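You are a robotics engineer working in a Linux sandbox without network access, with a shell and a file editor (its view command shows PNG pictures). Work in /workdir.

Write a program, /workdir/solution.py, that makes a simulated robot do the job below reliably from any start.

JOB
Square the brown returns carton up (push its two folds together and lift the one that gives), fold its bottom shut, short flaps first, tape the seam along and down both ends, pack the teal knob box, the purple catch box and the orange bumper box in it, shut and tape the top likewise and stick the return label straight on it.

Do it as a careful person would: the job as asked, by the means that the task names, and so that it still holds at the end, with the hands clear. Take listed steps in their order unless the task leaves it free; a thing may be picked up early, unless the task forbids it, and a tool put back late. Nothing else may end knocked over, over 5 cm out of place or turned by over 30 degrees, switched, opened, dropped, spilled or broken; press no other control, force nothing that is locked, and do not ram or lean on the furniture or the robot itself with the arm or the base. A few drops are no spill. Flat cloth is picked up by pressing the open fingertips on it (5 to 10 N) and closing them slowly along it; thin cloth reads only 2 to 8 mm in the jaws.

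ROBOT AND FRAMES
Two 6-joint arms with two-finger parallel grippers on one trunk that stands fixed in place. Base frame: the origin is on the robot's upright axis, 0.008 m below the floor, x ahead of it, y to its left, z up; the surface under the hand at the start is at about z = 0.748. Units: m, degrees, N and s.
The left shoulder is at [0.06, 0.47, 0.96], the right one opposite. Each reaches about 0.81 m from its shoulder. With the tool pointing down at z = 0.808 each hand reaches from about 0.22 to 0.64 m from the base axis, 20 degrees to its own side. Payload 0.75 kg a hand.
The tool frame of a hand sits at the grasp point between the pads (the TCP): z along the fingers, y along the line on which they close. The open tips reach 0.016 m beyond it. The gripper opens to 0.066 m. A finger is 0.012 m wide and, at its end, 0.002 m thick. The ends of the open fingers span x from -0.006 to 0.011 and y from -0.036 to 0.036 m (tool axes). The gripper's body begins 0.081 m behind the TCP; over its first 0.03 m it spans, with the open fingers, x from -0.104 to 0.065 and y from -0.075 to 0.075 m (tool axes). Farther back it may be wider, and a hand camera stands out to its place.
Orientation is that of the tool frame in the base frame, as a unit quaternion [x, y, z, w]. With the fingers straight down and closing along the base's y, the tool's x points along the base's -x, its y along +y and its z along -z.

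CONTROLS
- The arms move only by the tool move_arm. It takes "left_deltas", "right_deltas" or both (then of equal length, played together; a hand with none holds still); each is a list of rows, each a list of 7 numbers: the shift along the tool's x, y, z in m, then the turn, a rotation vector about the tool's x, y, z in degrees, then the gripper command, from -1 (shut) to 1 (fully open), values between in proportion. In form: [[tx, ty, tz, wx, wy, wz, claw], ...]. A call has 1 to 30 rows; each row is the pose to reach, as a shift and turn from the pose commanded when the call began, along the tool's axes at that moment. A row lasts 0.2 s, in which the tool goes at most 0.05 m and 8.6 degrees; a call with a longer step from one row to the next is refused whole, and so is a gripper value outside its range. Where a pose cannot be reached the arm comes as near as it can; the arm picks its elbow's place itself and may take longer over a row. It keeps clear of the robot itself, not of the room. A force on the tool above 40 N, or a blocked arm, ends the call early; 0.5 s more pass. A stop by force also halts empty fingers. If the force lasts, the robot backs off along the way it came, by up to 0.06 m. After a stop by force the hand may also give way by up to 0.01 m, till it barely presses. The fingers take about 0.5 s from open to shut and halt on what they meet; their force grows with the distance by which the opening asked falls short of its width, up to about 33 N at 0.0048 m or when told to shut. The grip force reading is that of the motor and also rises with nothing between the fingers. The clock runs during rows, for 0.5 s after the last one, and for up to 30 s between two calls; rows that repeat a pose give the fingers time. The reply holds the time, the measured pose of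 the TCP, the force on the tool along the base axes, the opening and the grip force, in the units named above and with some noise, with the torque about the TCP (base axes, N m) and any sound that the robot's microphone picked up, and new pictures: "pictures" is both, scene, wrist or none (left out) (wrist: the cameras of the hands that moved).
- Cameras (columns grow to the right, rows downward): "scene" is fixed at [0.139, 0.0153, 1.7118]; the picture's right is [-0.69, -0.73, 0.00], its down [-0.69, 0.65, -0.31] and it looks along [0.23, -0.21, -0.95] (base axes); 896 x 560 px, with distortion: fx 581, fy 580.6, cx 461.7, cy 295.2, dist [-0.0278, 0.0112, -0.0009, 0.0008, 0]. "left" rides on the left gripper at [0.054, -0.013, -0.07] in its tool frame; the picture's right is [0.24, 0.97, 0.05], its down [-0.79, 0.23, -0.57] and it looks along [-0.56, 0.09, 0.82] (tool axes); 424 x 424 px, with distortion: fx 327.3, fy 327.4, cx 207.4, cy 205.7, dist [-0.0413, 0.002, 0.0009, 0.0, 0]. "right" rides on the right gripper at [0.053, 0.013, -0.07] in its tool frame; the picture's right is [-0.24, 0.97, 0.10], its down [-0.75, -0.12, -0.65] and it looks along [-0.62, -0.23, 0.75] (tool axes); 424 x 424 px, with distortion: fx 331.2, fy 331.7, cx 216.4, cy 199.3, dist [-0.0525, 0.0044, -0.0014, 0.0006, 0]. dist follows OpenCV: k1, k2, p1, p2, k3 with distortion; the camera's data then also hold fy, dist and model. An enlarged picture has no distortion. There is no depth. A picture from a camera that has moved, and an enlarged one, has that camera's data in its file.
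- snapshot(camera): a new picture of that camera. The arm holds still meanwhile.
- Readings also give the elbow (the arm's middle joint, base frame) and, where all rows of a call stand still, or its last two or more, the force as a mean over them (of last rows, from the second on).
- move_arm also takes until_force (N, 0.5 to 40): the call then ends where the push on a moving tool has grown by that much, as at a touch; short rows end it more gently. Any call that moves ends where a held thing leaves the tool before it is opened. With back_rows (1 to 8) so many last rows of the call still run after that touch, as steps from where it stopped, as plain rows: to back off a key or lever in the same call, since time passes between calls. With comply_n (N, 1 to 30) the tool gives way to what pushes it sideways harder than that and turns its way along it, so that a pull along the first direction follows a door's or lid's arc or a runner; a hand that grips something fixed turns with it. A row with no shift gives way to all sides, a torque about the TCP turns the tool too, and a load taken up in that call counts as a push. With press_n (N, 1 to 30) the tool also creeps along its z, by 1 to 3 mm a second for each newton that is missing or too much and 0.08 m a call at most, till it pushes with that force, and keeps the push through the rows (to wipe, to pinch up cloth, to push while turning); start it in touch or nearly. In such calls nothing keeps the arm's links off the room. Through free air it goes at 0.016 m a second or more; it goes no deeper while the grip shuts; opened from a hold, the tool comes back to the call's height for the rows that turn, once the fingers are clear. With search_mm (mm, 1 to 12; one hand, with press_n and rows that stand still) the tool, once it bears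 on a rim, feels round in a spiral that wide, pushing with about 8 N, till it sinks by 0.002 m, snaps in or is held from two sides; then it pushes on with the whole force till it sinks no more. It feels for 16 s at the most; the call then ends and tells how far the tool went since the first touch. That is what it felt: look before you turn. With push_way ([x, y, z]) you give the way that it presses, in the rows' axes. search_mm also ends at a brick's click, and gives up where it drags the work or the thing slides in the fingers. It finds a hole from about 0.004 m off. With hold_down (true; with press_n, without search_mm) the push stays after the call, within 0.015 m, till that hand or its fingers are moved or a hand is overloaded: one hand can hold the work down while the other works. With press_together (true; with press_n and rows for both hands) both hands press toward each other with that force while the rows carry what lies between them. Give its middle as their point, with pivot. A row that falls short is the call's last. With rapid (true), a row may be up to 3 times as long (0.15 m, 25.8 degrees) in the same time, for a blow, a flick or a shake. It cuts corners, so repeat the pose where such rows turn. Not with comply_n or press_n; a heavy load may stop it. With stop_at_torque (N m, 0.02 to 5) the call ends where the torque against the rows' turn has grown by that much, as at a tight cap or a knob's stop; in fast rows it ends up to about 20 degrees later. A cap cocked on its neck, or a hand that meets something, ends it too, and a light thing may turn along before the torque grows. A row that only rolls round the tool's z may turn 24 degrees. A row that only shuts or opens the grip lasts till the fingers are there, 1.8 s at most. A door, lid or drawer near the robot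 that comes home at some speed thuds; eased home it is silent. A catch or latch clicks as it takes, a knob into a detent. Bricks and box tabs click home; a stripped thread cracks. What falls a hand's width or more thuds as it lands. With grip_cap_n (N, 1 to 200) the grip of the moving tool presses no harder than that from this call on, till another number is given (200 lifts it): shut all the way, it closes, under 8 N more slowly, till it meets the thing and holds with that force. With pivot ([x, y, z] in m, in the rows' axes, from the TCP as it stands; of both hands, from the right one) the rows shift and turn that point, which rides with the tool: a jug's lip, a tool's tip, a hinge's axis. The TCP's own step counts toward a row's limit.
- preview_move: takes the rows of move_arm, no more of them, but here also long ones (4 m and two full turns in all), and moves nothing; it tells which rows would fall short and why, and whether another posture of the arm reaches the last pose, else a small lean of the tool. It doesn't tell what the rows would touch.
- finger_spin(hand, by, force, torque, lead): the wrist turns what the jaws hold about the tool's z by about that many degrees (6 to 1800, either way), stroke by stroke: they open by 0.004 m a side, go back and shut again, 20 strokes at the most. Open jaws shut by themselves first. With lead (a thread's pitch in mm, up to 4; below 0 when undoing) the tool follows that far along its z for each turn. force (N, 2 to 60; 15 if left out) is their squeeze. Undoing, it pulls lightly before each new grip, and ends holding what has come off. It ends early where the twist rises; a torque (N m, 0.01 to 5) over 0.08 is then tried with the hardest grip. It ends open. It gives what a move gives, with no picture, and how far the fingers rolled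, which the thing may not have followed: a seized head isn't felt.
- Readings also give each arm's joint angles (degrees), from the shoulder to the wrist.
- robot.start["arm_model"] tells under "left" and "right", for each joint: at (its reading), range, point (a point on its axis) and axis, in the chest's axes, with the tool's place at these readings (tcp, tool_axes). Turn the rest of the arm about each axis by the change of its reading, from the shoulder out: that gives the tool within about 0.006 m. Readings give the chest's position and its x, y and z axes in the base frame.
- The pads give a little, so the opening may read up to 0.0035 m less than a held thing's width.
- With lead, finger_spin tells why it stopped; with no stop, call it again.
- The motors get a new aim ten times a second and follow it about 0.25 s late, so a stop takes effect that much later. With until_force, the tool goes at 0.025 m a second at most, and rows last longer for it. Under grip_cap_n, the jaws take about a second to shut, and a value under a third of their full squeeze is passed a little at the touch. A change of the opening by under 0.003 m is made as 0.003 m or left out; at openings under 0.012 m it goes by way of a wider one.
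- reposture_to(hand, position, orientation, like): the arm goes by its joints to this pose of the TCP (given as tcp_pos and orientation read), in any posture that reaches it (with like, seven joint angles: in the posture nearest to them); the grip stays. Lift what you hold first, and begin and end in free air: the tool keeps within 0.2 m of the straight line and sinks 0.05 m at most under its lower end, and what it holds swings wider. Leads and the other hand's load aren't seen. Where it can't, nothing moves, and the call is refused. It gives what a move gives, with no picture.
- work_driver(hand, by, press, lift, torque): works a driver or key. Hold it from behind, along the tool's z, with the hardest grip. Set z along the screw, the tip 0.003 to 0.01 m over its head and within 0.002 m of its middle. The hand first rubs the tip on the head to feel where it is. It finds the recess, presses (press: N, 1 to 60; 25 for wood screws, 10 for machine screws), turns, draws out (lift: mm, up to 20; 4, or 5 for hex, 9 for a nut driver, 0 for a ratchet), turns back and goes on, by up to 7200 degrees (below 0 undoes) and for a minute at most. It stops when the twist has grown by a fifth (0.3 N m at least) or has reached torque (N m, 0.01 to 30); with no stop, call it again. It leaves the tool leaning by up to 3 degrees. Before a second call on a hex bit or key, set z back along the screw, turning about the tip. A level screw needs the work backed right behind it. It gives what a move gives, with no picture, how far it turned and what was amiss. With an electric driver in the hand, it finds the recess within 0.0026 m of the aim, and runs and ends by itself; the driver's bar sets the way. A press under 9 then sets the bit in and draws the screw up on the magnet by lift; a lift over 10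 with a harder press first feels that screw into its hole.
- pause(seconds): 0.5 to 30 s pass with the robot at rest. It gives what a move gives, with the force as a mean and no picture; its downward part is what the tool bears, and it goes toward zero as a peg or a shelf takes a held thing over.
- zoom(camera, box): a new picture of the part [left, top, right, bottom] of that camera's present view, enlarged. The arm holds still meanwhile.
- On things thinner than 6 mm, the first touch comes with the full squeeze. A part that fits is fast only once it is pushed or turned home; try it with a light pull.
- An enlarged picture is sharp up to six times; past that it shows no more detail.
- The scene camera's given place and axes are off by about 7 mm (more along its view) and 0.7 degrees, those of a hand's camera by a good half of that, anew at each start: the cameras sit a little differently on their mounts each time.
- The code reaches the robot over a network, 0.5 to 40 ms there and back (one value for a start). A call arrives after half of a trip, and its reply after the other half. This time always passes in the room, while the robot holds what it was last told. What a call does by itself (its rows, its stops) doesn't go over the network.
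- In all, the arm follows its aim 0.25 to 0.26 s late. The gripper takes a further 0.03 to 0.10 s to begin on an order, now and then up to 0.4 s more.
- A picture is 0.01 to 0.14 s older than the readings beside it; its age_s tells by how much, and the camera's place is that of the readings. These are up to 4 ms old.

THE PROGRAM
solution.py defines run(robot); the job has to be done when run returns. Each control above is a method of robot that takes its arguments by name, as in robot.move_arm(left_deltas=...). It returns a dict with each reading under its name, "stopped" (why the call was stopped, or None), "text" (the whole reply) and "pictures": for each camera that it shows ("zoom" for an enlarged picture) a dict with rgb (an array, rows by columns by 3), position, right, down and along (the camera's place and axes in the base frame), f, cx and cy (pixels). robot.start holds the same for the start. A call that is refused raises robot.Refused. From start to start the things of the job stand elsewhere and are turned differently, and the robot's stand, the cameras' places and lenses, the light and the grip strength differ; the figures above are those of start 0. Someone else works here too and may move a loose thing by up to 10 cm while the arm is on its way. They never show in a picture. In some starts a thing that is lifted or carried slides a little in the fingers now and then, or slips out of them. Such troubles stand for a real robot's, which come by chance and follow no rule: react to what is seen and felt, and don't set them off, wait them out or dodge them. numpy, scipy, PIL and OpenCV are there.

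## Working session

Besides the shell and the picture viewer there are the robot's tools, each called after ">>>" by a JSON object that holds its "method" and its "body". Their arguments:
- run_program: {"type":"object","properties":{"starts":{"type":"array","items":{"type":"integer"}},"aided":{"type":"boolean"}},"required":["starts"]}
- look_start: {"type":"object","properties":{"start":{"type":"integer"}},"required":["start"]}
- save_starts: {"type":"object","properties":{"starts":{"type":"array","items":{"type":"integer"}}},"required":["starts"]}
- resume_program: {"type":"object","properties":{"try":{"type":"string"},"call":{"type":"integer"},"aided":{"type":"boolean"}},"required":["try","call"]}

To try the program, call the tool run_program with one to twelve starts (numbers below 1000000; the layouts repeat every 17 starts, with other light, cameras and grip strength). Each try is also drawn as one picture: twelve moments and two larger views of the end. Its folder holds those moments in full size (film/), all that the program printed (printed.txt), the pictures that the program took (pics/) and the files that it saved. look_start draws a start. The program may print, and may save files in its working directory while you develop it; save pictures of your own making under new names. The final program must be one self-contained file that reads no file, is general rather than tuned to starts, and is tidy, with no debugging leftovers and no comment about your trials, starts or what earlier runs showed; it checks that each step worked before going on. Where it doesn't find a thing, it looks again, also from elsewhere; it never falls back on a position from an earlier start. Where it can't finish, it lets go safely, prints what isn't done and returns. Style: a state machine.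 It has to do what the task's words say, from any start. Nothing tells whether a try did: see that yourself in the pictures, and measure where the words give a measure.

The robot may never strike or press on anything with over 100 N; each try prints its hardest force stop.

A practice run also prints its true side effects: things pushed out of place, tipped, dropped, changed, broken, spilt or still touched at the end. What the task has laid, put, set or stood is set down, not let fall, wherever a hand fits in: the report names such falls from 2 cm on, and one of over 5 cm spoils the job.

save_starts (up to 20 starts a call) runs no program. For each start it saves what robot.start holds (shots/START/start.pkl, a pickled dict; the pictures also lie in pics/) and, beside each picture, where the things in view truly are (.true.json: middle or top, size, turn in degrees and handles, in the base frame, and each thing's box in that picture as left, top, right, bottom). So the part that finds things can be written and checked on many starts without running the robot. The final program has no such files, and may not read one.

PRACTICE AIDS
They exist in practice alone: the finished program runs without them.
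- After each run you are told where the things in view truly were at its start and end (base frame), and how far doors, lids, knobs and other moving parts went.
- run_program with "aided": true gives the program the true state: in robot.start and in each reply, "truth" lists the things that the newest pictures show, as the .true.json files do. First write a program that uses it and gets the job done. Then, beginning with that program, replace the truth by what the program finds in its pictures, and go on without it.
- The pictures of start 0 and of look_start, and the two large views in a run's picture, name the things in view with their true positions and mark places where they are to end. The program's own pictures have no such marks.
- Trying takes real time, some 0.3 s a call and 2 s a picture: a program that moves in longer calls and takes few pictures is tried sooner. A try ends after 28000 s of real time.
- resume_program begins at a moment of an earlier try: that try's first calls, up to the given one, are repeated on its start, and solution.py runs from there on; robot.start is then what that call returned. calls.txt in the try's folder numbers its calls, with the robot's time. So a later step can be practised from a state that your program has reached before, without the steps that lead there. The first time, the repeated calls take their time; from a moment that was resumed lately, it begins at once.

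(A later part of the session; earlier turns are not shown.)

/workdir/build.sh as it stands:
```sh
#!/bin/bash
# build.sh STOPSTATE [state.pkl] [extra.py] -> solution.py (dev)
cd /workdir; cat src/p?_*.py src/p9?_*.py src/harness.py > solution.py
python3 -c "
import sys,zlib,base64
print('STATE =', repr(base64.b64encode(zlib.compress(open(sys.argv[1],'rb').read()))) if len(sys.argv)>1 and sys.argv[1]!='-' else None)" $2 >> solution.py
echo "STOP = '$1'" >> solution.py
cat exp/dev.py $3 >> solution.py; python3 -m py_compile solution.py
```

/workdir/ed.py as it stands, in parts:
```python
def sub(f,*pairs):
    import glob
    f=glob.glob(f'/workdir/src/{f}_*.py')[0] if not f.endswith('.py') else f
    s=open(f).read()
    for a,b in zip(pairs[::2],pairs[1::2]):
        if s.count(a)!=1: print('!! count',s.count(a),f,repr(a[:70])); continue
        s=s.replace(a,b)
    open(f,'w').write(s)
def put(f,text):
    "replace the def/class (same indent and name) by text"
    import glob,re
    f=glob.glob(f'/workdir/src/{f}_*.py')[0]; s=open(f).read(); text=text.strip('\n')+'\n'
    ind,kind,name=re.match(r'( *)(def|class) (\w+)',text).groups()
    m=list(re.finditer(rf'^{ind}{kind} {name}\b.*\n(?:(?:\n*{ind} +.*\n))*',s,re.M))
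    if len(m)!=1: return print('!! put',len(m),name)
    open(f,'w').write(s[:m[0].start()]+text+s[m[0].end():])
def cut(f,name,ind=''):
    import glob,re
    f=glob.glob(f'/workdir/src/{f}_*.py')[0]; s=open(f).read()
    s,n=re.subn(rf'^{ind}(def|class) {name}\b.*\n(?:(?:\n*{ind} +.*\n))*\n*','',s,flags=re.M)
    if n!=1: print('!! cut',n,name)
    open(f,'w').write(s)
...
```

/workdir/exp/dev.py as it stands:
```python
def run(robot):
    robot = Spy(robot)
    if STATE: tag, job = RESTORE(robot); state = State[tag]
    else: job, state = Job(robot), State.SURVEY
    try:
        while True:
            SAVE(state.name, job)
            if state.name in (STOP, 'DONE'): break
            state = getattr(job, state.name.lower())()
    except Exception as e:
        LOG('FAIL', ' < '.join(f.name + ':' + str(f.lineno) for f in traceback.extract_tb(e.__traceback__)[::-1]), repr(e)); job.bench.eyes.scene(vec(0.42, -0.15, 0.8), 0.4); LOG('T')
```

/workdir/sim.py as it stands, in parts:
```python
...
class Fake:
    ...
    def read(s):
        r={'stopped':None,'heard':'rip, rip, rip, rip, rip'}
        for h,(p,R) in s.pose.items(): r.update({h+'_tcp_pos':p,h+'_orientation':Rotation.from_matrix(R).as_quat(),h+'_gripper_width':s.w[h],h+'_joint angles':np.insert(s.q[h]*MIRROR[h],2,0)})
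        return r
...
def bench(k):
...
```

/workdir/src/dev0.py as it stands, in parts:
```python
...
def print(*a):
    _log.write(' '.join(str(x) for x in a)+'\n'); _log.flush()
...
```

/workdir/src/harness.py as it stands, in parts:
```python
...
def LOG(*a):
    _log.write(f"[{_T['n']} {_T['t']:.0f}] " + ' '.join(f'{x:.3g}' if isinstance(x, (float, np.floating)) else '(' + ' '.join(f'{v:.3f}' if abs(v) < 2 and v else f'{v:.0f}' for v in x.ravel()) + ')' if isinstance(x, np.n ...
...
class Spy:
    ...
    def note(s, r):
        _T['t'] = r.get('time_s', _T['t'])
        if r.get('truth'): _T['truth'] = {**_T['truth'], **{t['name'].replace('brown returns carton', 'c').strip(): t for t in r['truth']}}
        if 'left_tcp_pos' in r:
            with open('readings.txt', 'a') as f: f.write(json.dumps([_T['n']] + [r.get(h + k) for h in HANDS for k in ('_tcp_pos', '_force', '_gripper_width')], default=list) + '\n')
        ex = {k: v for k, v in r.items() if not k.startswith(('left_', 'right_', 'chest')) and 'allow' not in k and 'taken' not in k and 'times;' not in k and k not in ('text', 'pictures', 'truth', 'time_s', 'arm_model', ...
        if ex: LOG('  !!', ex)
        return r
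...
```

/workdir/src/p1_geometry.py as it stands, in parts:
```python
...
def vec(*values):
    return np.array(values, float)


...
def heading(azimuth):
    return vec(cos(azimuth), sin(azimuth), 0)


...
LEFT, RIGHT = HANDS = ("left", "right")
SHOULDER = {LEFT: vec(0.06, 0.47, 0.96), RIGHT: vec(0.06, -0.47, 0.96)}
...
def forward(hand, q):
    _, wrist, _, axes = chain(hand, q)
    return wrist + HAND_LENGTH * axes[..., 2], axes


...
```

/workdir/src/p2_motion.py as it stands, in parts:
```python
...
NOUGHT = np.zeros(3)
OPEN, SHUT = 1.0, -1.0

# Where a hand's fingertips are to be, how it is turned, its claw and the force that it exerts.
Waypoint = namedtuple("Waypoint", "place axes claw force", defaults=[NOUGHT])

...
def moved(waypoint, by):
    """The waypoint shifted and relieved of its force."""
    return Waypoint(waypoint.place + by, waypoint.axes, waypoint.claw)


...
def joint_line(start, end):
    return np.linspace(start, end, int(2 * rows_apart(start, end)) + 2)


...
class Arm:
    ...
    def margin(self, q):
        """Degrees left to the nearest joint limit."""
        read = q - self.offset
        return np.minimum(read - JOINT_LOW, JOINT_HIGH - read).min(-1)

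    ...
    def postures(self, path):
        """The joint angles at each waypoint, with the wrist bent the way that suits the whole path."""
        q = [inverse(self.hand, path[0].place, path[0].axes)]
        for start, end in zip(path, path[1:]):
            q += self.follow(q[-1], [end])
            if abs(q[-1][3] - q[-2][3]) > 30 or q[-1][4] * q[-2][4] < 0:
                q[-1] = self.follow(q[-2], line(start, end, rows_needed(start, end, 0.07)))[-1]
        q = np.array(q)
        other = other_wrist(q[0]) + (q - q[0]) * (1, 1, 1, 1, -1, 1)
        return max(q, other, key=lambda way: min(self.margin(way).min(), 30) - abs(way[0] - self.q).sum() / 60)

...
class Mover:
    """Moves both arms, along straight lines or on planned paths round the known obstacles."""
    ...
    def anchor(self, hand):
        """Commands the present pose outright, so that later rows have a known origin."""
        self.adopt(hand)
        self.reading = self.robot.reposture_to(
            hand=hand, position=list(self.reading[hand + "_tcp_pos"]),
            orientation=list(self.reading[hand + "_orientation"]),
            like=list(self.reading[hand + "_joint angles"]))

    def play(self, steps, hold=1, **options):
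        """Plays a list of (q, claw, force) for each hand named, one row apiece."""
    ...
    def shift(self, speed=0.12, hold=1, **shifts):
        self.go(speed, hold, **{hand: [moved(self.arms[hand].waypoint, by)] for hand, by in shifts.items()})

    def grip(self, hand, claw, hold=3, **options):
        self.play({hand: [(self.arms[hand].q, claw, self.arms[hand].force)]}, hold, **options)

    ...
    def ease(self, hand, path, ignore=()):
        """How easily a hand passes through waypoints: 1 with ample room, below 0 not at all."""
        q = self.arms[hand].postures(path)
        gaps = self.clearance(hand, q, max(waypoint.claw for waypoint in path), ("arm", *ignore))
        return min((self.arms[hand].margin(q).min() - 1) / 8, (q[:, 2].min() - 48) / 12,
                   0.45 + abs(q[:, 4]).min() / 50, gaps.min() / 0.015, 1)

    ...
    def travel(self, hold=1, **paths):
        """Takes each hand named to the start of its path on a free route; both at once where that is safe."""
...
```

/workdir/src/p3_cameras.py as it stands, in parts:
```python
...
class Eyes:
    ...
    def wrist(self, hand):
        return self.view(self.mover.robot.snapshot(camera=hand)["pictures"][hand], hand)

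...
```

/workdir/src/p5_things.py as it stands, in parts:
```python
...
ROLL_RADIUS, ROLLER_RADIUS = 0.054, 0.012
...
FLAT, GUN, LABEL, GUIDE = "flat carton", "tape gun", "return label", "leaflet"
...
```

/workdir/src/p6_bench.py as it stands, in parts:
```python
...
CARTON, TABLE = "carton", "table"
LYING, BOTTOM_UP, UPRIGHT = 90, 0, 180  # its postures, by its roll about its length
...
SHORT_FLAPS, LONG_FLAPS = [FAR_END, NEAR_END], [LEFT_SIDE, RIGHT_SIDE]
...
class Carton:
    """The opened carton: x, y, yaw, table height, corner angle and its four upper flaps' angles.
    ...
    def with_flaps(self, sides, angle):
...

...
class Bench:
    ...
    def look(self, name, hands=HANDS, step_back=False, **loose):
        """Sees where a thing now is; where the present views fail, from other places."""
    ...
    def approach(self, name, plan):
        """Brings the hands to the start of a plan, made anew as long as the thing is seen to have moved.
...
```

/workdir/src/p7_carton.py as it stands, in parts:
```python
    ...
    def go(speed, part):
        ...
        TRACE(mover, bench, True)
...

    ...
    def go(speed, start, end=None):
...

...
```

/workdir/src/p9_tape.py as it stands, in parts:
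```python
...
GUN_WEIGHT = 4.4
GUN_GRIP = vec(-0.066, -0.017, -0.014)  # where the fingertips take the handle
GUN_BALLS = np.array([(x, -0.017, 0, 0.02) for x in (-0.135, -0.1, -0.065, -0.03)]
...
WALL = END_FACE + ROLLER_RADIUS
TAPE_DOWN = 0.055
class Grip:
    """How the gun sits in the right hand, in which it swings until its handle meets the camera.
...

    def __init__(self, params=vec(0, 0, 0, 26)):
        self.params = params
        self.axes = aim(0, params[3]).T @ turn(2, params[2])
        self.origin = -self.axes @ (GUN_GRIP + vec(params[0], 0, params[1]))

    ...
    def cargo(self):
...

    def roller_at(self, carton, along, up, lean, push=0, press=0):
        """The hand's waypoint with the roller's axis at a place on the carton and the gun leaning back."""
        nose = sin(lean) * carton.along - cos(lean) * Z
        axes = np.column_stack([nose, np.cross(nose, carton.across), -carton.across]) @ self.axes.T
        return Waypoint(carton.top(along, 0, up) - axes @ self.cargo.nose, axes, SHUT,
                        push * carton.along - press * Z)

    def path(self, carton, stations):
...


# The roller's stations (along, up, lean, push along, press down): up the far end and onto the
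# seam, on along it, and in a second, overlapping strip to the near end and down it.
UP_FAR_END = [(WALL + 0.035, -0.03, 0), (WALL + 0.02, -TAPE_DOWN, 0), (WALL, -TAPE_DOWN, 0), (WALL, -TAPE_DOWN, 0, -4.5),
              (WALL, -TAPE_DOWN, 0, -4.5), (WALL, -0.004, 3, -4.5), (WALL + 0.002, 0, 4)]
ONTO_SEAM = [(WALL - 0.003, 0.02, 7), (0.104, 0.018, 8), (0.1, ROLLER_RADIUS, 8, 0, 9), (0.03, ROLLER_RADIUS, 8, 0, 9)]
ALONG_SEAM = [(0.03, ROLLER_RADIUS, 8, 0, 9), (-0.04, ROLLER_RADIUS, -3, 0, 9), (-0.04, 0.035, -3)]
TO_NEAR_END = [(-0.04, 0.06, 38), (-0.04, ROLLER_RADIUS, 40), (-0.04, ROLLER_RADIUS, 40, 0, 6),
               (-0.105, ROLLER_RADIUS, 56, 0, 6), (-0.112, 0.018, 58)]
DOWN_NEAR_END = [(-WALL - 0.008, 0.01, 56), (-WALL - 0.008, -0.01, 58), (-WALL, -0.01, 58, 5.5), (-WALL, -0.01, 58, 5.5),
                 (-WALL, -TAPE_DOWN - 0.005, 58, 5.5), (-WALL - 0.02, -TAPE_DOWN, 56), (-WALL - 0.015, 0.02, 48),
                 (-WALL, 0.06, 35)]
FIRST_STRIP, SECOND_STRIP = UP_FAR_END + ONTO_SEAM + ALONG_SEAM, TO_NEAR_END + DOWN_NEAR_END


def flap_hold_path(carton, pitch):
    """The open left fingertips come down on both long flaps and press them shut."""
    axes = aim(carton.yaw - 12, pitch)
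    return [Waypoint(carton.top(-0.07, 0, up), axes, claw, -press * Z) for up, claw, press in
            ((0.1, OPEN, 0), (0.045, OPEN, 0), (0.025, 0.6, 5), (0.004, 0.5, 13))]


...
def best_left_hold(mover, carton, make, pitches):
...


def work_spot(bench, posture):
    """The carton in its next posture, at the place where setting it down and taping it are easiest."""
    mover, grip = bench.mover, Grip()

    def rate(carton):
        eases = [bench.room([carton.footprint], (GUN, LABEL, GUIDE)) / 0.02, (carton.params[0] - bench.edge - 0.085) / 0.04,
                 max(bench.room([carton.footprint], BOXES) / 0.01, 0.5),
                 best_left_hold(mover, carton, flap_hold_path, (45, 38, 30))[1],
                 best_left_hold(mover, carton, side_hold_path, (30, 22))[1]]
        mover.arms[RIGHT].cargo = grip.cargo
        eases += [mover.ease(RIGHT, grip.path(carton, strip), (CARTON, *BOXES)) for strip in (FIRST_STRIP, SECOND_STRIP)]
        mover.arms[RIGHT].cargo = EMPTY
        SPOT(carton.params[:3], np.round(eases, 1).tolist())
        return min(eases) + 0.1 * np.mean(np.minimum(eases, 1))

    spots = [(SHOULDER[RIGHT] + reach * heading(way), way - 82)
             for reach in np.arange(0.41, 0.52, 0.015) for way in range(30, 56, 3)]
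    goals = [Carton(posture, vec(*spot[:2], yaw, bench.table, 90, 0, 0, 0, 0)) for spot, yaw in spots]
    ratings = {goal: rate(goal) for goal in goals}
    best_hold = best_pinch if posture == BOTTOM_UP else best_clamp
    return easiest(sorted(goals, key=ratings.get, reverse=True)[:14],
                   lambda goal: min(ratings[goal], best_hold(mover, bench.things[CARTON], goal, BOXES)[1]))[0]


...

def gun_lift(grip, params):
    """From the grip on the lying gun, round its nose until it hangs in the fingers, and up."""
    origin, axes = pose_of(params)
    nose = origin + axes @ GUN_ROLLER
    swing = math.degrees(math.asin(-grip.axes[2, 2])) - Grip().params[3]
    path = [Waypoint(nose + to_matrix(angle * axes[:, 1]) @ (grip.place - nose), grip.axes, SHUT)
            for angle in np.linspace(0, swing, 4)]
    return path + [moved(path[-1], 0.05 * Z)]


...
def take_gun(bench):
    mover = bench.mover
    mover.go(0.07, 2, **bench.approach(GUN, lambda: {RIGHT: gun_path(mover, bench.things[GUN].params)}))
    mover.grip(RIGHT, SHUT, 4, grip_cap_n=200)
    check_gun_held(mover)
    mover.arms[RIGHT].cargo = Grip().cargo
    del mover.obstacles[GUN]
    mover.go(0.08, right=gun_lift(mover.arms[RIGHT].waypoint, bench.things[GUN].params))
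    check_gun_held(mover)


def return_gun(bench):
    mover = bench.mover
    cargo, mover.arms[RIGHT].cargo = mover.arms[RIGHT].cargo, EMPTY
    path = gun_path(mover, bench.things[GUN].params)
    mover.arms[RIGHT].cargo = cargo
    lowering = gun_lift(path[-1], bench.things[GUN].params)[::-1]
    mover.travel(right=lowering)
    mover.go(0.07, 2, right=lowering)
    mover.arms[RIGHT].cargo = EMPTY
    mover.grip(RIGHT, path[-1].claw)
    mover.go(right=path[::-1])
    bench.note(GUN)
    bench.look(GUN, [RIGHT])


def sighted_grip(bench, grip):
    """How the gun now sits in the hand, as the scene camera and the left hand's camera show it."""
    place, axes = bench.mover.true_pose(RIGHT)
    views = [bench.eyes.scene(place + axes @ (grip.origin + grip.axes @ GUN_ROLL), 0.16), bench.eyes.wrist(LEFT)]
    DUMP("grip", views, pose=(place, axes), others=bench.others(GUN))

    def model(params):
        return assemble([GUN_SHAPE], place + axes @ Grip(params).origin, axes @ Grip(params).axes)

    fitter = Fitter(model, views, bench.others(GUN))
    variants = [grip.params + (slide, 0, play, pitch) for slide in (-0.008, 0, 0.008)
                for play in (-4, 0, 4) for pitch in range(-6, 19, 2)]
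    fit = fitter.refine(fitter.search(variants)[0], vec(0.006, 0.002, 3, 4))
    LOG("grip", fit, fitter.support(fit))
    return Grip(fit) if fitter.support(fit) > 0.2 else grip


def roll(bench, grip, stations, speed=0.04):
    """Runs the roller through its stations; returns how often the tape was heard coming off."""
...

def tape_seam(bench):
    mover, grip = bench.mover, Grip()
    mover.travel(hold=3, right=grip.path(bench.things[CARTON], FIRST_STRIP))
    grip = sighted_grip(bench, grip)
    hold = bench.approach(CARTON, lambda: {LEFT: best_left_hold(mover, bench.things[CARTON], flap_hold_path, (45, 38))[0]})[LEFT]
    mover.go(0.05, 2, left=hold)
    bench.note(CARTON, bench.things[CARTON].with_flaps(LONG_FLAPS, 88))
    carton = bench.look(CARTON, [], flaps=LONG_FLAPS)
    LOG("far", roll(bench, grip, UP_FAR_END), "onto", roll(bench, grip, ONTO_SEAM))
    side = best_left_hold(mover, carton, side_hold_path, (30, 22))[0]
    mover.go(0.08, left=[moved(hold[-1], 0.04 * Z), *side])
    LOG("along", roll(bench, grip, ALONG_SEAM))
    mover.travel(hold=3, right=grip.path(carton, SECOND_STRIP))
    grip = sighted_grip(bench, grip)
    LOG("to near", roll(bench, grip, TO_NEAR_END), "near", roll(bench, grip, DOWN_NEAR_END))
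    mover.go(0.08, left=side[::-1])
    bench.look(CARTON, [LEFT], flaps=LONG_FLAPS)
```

```bash
cd /workdir && cat > /tmp/t2.py <<'EOF'
exec(open('/workdir/sim.py').read())
m=Mover(Fake()); [m.anchor(h) for h in HANDS]
S=UP_FAR_END+ONTO_SEAM+[(-0.04, ROLLER_RADIUS, 30, 0, 6)]+TO_NEAR_END[3:]+DOWN_NEAR_END
for post in (BOTTOM_UP,UPRIGHT):
  for piv in (45,51,57):
    g=Grip(vec(0.021,0,0,piv)); m.arms[RIGHT].cargo=g.cargo; o=[]
    for r in np.arange(0.355,0.59,0.025):
        E={d:m.ease(RIGHT,g.path(Carton(post,vec(*(SHOULDER[RIGHT]+r*heading(30))[:2],30-d,0.748,90,0,0,0,0)),S)) for d in range(20,150,3)}
        for ok in ([d for d in E if E[d]>0.2 and d<85],[d for d in E if E[d]>0.2 and d>=85]): o.append(f'{r:.3f}:{ok[0]}-{ok[-1]}' if ok else '')
    print(post,piv,*[x for x in o if x])
g=Grip(vec(0.021,0,0,51))
for d in (55,65,80,100): print(d,m.arms[RIGHT].postures(g.path(Carton(0,vec(*(SHOULDER[RIGHT]+0.45*heading(30))[:2],30-d,0.748,90,0,0,0,0)),S))[[1,6,10,11,12,16,18],2:].round().astype(int).tolist())
EOF
python3 /tmp/t2.py
```

```text
0 45
0 51
0 57
180 45
180 51
180 57 0.405:44-44 0.430:44-50 0.455:50-53 0.480:53-56 0.505:56-56
55 [[65, 48, 69, 106], [66, 45, 69, 110], [91, 42, 57, 111], [118, 0, 29, 144], [132, -80, 53, 221], [133, -84, 58, 229], [138, -91, 58, 243]]
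65 [[78, 48, 60, 108], [77, 43, 61, 115], [96, 34, 49, 123], [115, -29, 32, 178], [119, -78, 61, 223], [120, -81, 65, 229], [124, -85, 64, 240]]
80 [[94, 45, 46, 116], [91, 35, 48, 127], [101, 15, 40, 151], [106, -48, 46, 206], [98, -74, 72, 221], [96, -75, 74, 225], [100, -77, 72, 233]]
100 [[112, 30, 31, 141], [105, 11, 37, 160], [103, -21, 41, 198], [89, -55, 65, 221], [60, -69, 88, 212], [54, -70, 90, 212], [60, -71, 88, 219]]
```

```bash
cd /workdir
cat > _e.py <<'EOF'
from ed import *
s=open('/workdir/src/p9_tape.py').read()
a=s.index("# The roller's stations"); b=s.index('def flap_hold_path')
s=s[:a]+'''# The roller's stations (along, up, lean, push along, press down): up the far end and onto the
# seam; then, with the wrist bent the other way, on to the near end and down it.
UP_FAR_END = [(WALL + 0.035, -0.03, 0), (WALL + 0.02, -TAPE_DOWN, 0), (WALL, -TAPE_DOWN, 0), (WALL, -TAPE_DOWN, 0, -6),
              (WALL, -TAPE_DOWN, 0, -6), (WALL, -0.004, 3, -6), (WALL + 0.002, 0, 4)]
ONTO_SEAM = [(WALL - 0.003, 0.02, 7), (0.104, 0.018, 8), (0.1, ROLLER_RADIUS, 8, 0, 8), (0.025, ROLLER_RADIUS, 8, 0, 8)]
PAUSE_ON_SEAM = [(0.025, 0.03, 8)]
TO_NEAR_END = [(0.025, 0.03, 40), (0.03, ROLLER_RADIUS, 40), (0.03, ROLLER_RADIUS, 40, 0, 7),
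               (-0.105, ROLLER_RADIUS, 52, 0, 7), (-0.112, 0.018, 56)]
DOWN_NEAR_END = [(-WALL - 0.008, 0.01, 56), (-WALL - 0.008, -0.01, 58), (-WALL, -0.01, 58, 7.5), (-WALL, -0.01, 58, 7.5),
                 (-WALL, -TAPE_DOWN - 0.005, 58, 7.5), (-WALL - 0.02, -TAPE_DOWN, 56), (-WALL - 0.015, 0.02, 48),
                 (-WALL, 0.06, 35)]
FIRST_HALF, SECOND_HALF = UP_FAR_END + ONTO_SEAM + PAUSE_ON_SEAM, TO_NEAR_END + DOWN_NEAR_END


'''+s[b:]
open('/workdir/src/p9_tape.py','w').write(s)
cut('p9','gun_lift')
sub('p9','vec(-0.066, -0.017, -0.014)','vec(-0.044, -0.017, -0.014)','vec(0, 0, 0, 26)','vec(0, 0, 0, 51)',
'push * carton.along - press * Z)','push * carton.along - press * Z, 1 if lean < 25 else -1)',
'(FIRST_STRIP, SECOND_STRIP)','(FIRST_HALF, SECOND_HALF)',
'mover.go(0.08, right=gun_lift(mover.arms[RIGHT].waypoint, bench.things[GUN].params))','mover.shift(0.08, right=0.06 * Z)',
'''    lowering = gun_lift(path[-1], bench.things[GUN].params)[::-1]
''','''    lowering = [moved(path[-1], up * Z)._replace(claw=SHUT) for up in (0.06, 0.01, 0)]
''','for pitch in range(-6, 19, 2)]','for pitch in range(-24, 13, 3)]',
'0.16), bench.eyes.wrist(LEFT)]','0.16), *map(bench.eyes.wrist, HANDS)]',
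'way - 82)','way - 80)','np.arange(0.41, 0.52, 0.015)','np.arange(0.395, 0.55, 0.015)')
put('p9','''
def tape_seam(bench):
    mover, grip = bench.mover, Grip()
    mover.travel(hold=3, right=grip.path(bench.things[CARTON], FIRST_HALF))
    grip = sighted_grip(bench, grip)
    hold = bench.approach(CARTON, lambda: {LEFT: best_left_hold(mover, bench.things[CARTON], flap_hold_path, (45, 38))[0]})[LEFT]
    mover.go(0.05, 2, left=hold)
    bench.note(CARTON, bench.things[CARTON].with_flaps(LONG_FLAPS, 90))
    carton = bench.look(CARTON, [])
    LOG("far", roll(bench, grip, UP_FAR_END), "onto", roll(bench, grip, ONTO_SEAM))
    side = best_left_hold(mover, carton, side_hold_path, (30, 22))[0]
    mover.go(0.08, left=[moved(hold[-1], 0.04 * Z), *side])
    roll(bench, grip, PAUSE_ON_SEAM)
    mover.change_wrist(RIGHT, grip.path(carton, SECOND_HALF))
    LOG("wrist", mover.arms[RIGHT].q)
    LOG("to near", roll(bench, grip, TO_NEAR_END), "near", roll(bench, grip, DOWN_NEAR_END))
    mover.go(0.08, left=side[::-1])
    bench.look(CARTON, [LEFT])
''')
sub('p2','''# Where a hand's fingertips are to be, how it is turned, its claw and the force that it exerts.
Waypoint = namedtuple("Waypoint", "place axes claw force", defaults=[NOUGHT])''','''# Where a hand's fingertips are to be, how it is turned, its claw, the force that it exerts and,
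# where that matters, the sign of its wrist's bend.
Waypoint = namedtuple("Waypoint", "place axes claw force bend", defaults=[NOUGHT, 0])''',
'''        return max(q, other, key=lambda way: min(self.margin(way).min(), 30) - abs(way[0] - self.q).sum() / 60)''',
'''        if path[0].bend:
            return q if path[0].bend > 0 else other
        return max(q, other, key=lambda way: min(self.margin(way).min(), 30) - abs(way[0] - self.q).sum() / 60)''',
'''    def grip(self, hand, claw''','''    def change_wrist(self, hand, path):
        """Goes to the start of a path through the straight wrist, the cargo's nose taking the shortest way."""
        arm = self.arms[hand]

        def nose(q):
            place, axes = forward(hand, q)
            return place + axes @ arm.cargo.nose

        route = joint_line(arm.q, arm.postures(path)[0])
        for q, target in zip(route, np.linspace(nose(route[0]), nose(route[-1]), len(route))):
            q[:3] = least_squares(lambda upper: nose(np.r_[upper, q[3:]]) - target, q[:3]).x
        self.play({hand: [(q, arm.claw, NOUGHT) for q in route]})

    def grip(self, hand, claw''')
EOF
python3 _e.py; ./build.sh PACK runs/068_start0/state_136.pkl
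```

```text
(no output)
```

>>> {"method": "resume_program", "body": {"try": "068_start0", "call": 136, "aided": true}}

```text
start 0: the program ran to its end; ended at 352 s after 47 calls; force stops 0; side effects: none; picture: runs/070_start0/film.png
truly, at the start (base frame, m): brown returns carton middle [0.357, -0.201, 0.75], turned -76.0 degrees; teal knob box middle [0.276, 0.021, 0.766], turned 25.0 degrees; brown returns carton inside top [0.313, -0.212, 0.826], turned -76.0 degrees; purple catch box middle [0.389, 0.064, 0.765], turned 85.0 degrees; orange bumper box middle [0.256, 0.129, 0.763], turned 48.0 degrees; return label middle [0.53, 0.081, 0.823], turned -108.0 degrees; door panel middle [0.395, 0.228, 0.763], turned 4.0 degrees; door panel middle [0.26, 0.218, 0.763], turned 4.0 degrees; label feeder middle [0.554, 0.073, 0.785], turned -108.0 degrees; brown returns carton front bottom flap middle [0.27, -0.223, 0.75], turned to 0.0 degrees (shut 90.0, open 0.0); brown returns carton left bottom flap middle [0.266, -0.188, 0.756], turned to 0.0 degrees (shut 90.0, open 0.0); brown returns carton left wall middle [0.348, -0.167, 0.756], turned to 2.0 degrees (shut 90.0, open 0.0); brown returns carton back wall middle [0.393, -0.346, 0.759], turned to 178.0 degrees (shut 90.0, open 0.0); brown returns carton back bottom flap middle [0.307, -0.368, 0.759], turned to 0.0 degrees (shut 90.0, open 0.0); brown returns carton left top flap middle [0.43, -0.146, 0.756], turned to 0.0 degrees (shut 90.0, open 0.0); brown returns carton front top flap middle [0.443, -0.179, 0.75], turned to 0.0 degrees (shut 90.0, open 0.0)
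truly, at the end (base frame, m): brown returns carton middle [0.286, -0.174, 0.874], turned -7.0 degrees; teal knob box middle [0.275, 0.027, 0.766], turned 18.0 degrees; brown returns carton inside top [0.296, -0.098, 0.919], turned -7.0 degrees; purple catch box middle [0.389, 0.064, 0.765], turned 85.0 degrees; orange bumper box middle [0.256, 0.129, 0.763], turned 48.0 degrees; return label middle [0.53, 0.081, 0.823], turned -108.0 degrees; brown returns carton left bottom flap middle [0.22, -0.086, 0.921], turned to 90.5 degrees (shut 90.0, open 0.0); brown returns carton left wall middle [0.182, -0.083, 0.874], turned to 92.4 degrees (shut 90.0, open 0.0); brown returns carton front bottom flap middle [0.291, -0.136, 0.925], turned to 90.3 degrees (shut 90.0, open 0.0); brown returns carton left top flap middle [0.182, -0.083, 0.789], turned to 0.3 degrees (shut 90.0, open 0.0); brown returns carton right wall middle [0.404, -0.111, 0.874], turned to 92.4 degrees (shut 90.0, open 0.0); brown returns carton back bottom flap middle [0.295, -0.058, 0.925], turned to 90.3 degrees (shut 90.0, open 0.0); brown returns carton right bottom flap middle [0.366, -0.108, 0.921], turned to 90.4 degrees (shut 90.0, open 0.0); brown returns carton back wall middle [0.3, -0.021, 0.874], turned to 87.6 degrees (shut 90.0, open 0.0); brown returns carton right top flap middle [0.404, -0.111, 0.789], turned to -0.0 degrees (shut 90.0, open 0.0); carton leaflet middle [0.675, -0.238, 0.88], turned -84.0 degrees
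truly, parts that move: brown returns carton front bottom flap turns from 90 (shut) to 0 (open) degrees: 0 at the start, 0 to 90.4 on the way, 90.3 at the end; brown returns carton left bottom flap turns from 90 (shut) to 0 (open) degrees: 0 at the start, 0 to 90.6 on the way, 90.5 at the end; brown returns carton left wall turns from 90 (shut) to 0 (open) degrees: 2 at the start, 2 to 92.4 on the way, 92.4 at the end; brown returns carton back wall turns from 90 (shut) to 0 (open) degrees: 178 at the start, 87.6 to 178 on the way, 87.6 at the end; brown returns carton back bottom flap turns from 90 (shut) to 0 (open) degrees: 0 at the start, 0 to 90.4 on the way, 90.3 at the end; brown returns carton left top flap turns from 90 (shut) to 0 (open) degrees: 0 at the start, 0 to 0.3 on the way, 0.3 at the end; brown returns carton front top flap turns from 90 (shut) to 0 (open) degrees: 0 at the start, 0 to 5.2 on the way, 0.9 at the end; brown returns carton right bottom flap turns from 90 (shut) to 0 (open) degrees: 90.5 at the start, 90.4 to 90.6 on the way, 90.4 at the end
```

```bash
cd /workdir && W=170 ./L
```

```text
## runs/070_start0
[136 250] ==== STATE TAKE_GUN
[139 255] find tape gun (0.533 -0.561 21 0.749 1.000) 0.471 | [0.535, -0.559, 0.777] 21.0
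[142 261] ==== STATE TAPE
[147 268] grip (0.010 -0.002 5 52) 0.338
[150 272] carton (0.336 -0.176 -37 0.749 90 91 48 92 48) 0.296 0.294 | BB=47 BT=2 FB=46 LB=91 LW=90 RB=90 [0.294, -0.239, 0.874] y-36.0 t90
[152 277] carton (0.340 -0.175 -37 0.749 90 91 89 92 90) 0.422 0.416 | BB=90 FB=90 LB=91 LW=90 RB=90 [0.295, -0.236, 0.874] y-37.0 t90
[153 283]   !! {'heard': 'rip'}
[154 283] T [-4,2,0] [5,-3,2] | BB=90 FB=90 LB=91 LW=90 RB=90 [0.295, -0.236, 0.874] y-37.0 t90
[155 288]   !! {'heard': 'rip, rip'}
[156 288] T [-12,-1,0] [19,-22,-12] | BB=90 FB=90 FT=5 LB=91 LW=90 RB=91 [0.288, -0.24, 0.877] y-37.0 t90
[156 288] far 1 onto 2
[160 297] T [18,11,-2] [1,1,1] | BB=90 FB=90 LB=90 LW=92 RB=90 [0.286, -0.173, 0.874] y-7.0 t90
[162 307] wrist (73 -17 115 125 -47 29)
[163 314]   !! {'heard': 'snap, rip'}
[165 315] T [18,11,-2] [0,-1,3] | BB=90 FB=90 LB=90 RB=90 [0.286, -0.173, 0.874] y-7.0 t90
[166 322]   !! {'heard': 'rip, rip, rip'}
[167 326]   !! {'heard': 'rip'}
[168 326] T [18,11,-2] [-2,0,1] | BB=90 FB=90 LB=90 RB=90 [0.286, -0.173, 0.874] y-7.0 t90
[168 326] to near 1 near 4
[171 329] carton (0.319 -0.179 -19 0.749 93 91 88 94 91) 0.185 0.19 | BB=90 FB=90 LB=90 LW=92 RB=90 [0.286, -0.174, 0.874] y-7.0 t90
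[171 329] ==== STATE RETURN_GUN
[172 337]   !! {'heard': 'snap'}
[178 344] find tape gun (0.547 -0.563 18 0.749 1.000) 0.475 | [0.549, -0.561, 0.777] 18.0
[178 344] ==== STATE TURN_OVER
[178 344] spot (0.387 -0.176 -38 0.749)
[182 351] carton (0.293 -0.098 -7 0.749 93 91 90 94 93) 0.27 0.31 | BB=90 FB=90 LB=90 LW=92 RB=90 [0.286, -0.174, 0.874] y-7.0 t90
[182 351] reach left (-101 33 76 -129 -69 173)
[182 351] FAIL travel:511 < approach:1311 < carry:1561 < set_up:2016 < turn_over:2074 < run:2182 Setback("a place is beyond the left arm's reach")
[183 351] T | BB=90 FB=90 LB=90 LW=92 RB=90 [0.286, -0.174, 0.874] y-7.0 t90
```

```bash
cd /workdir && ./P 070_start0 3 500 152 154 156 160 168 147
```

```text
(no output)
```

View /workdir/v/a.jpg

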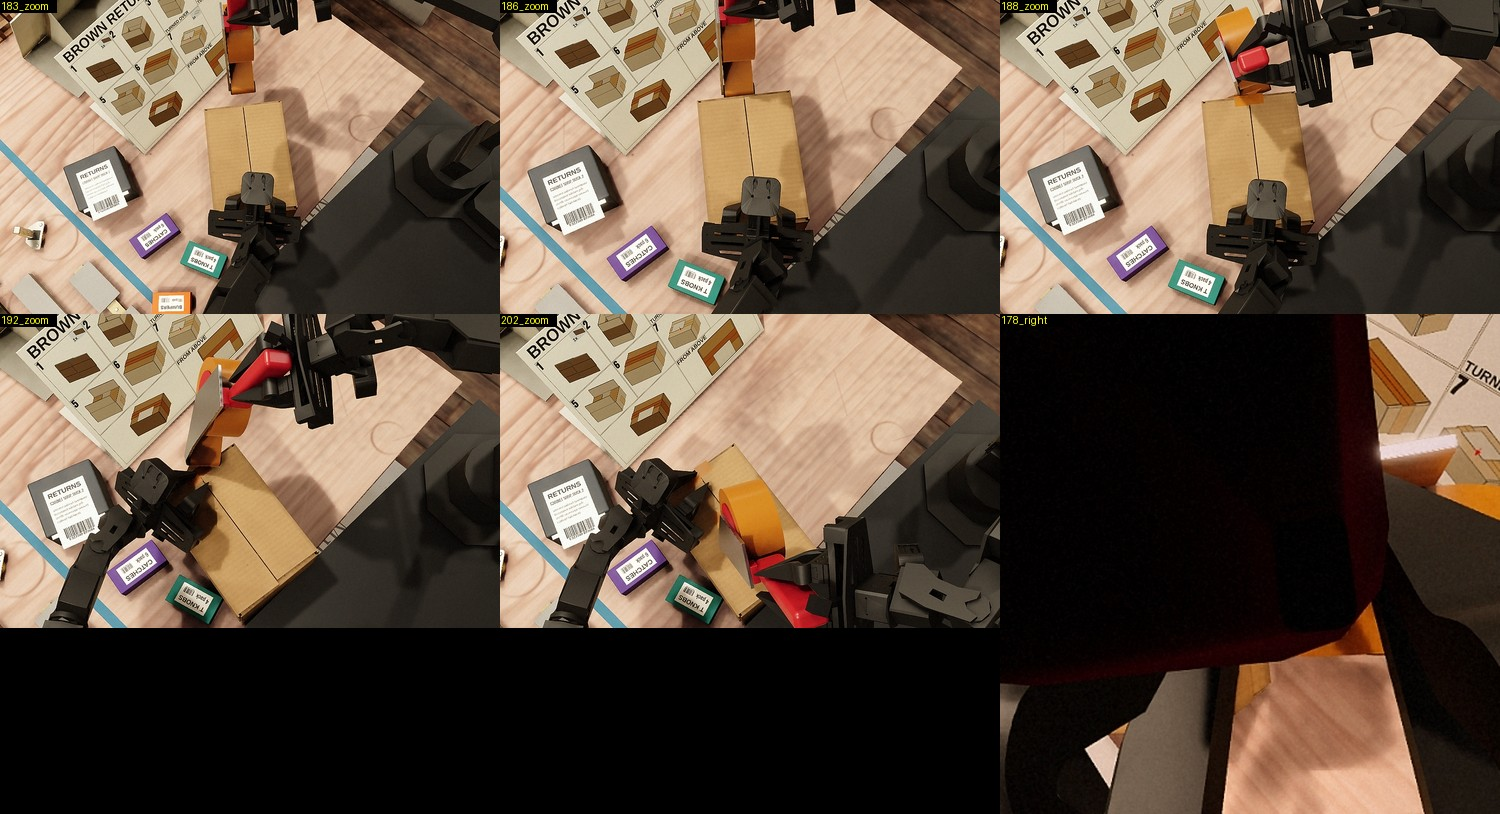

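```bash
cd /workdir && wc -l src/*.py
```

```text
   156 src/dev0.py
    76 src/harness.py
   203 src/p1_geometry.py
   321 src/p2_motion.py
   210 src/p3_cameras.py
   151 src/p4_fitting.py
   191 src/p5_things.py
   244 src/p6_bench.py
   308 src/p7_carton.py
   131 src/p8_boxes.py
   177 src/p9_tape.py
    42 src/p9b_label.py
   117 src/p9c_job.py
  2327 total
```

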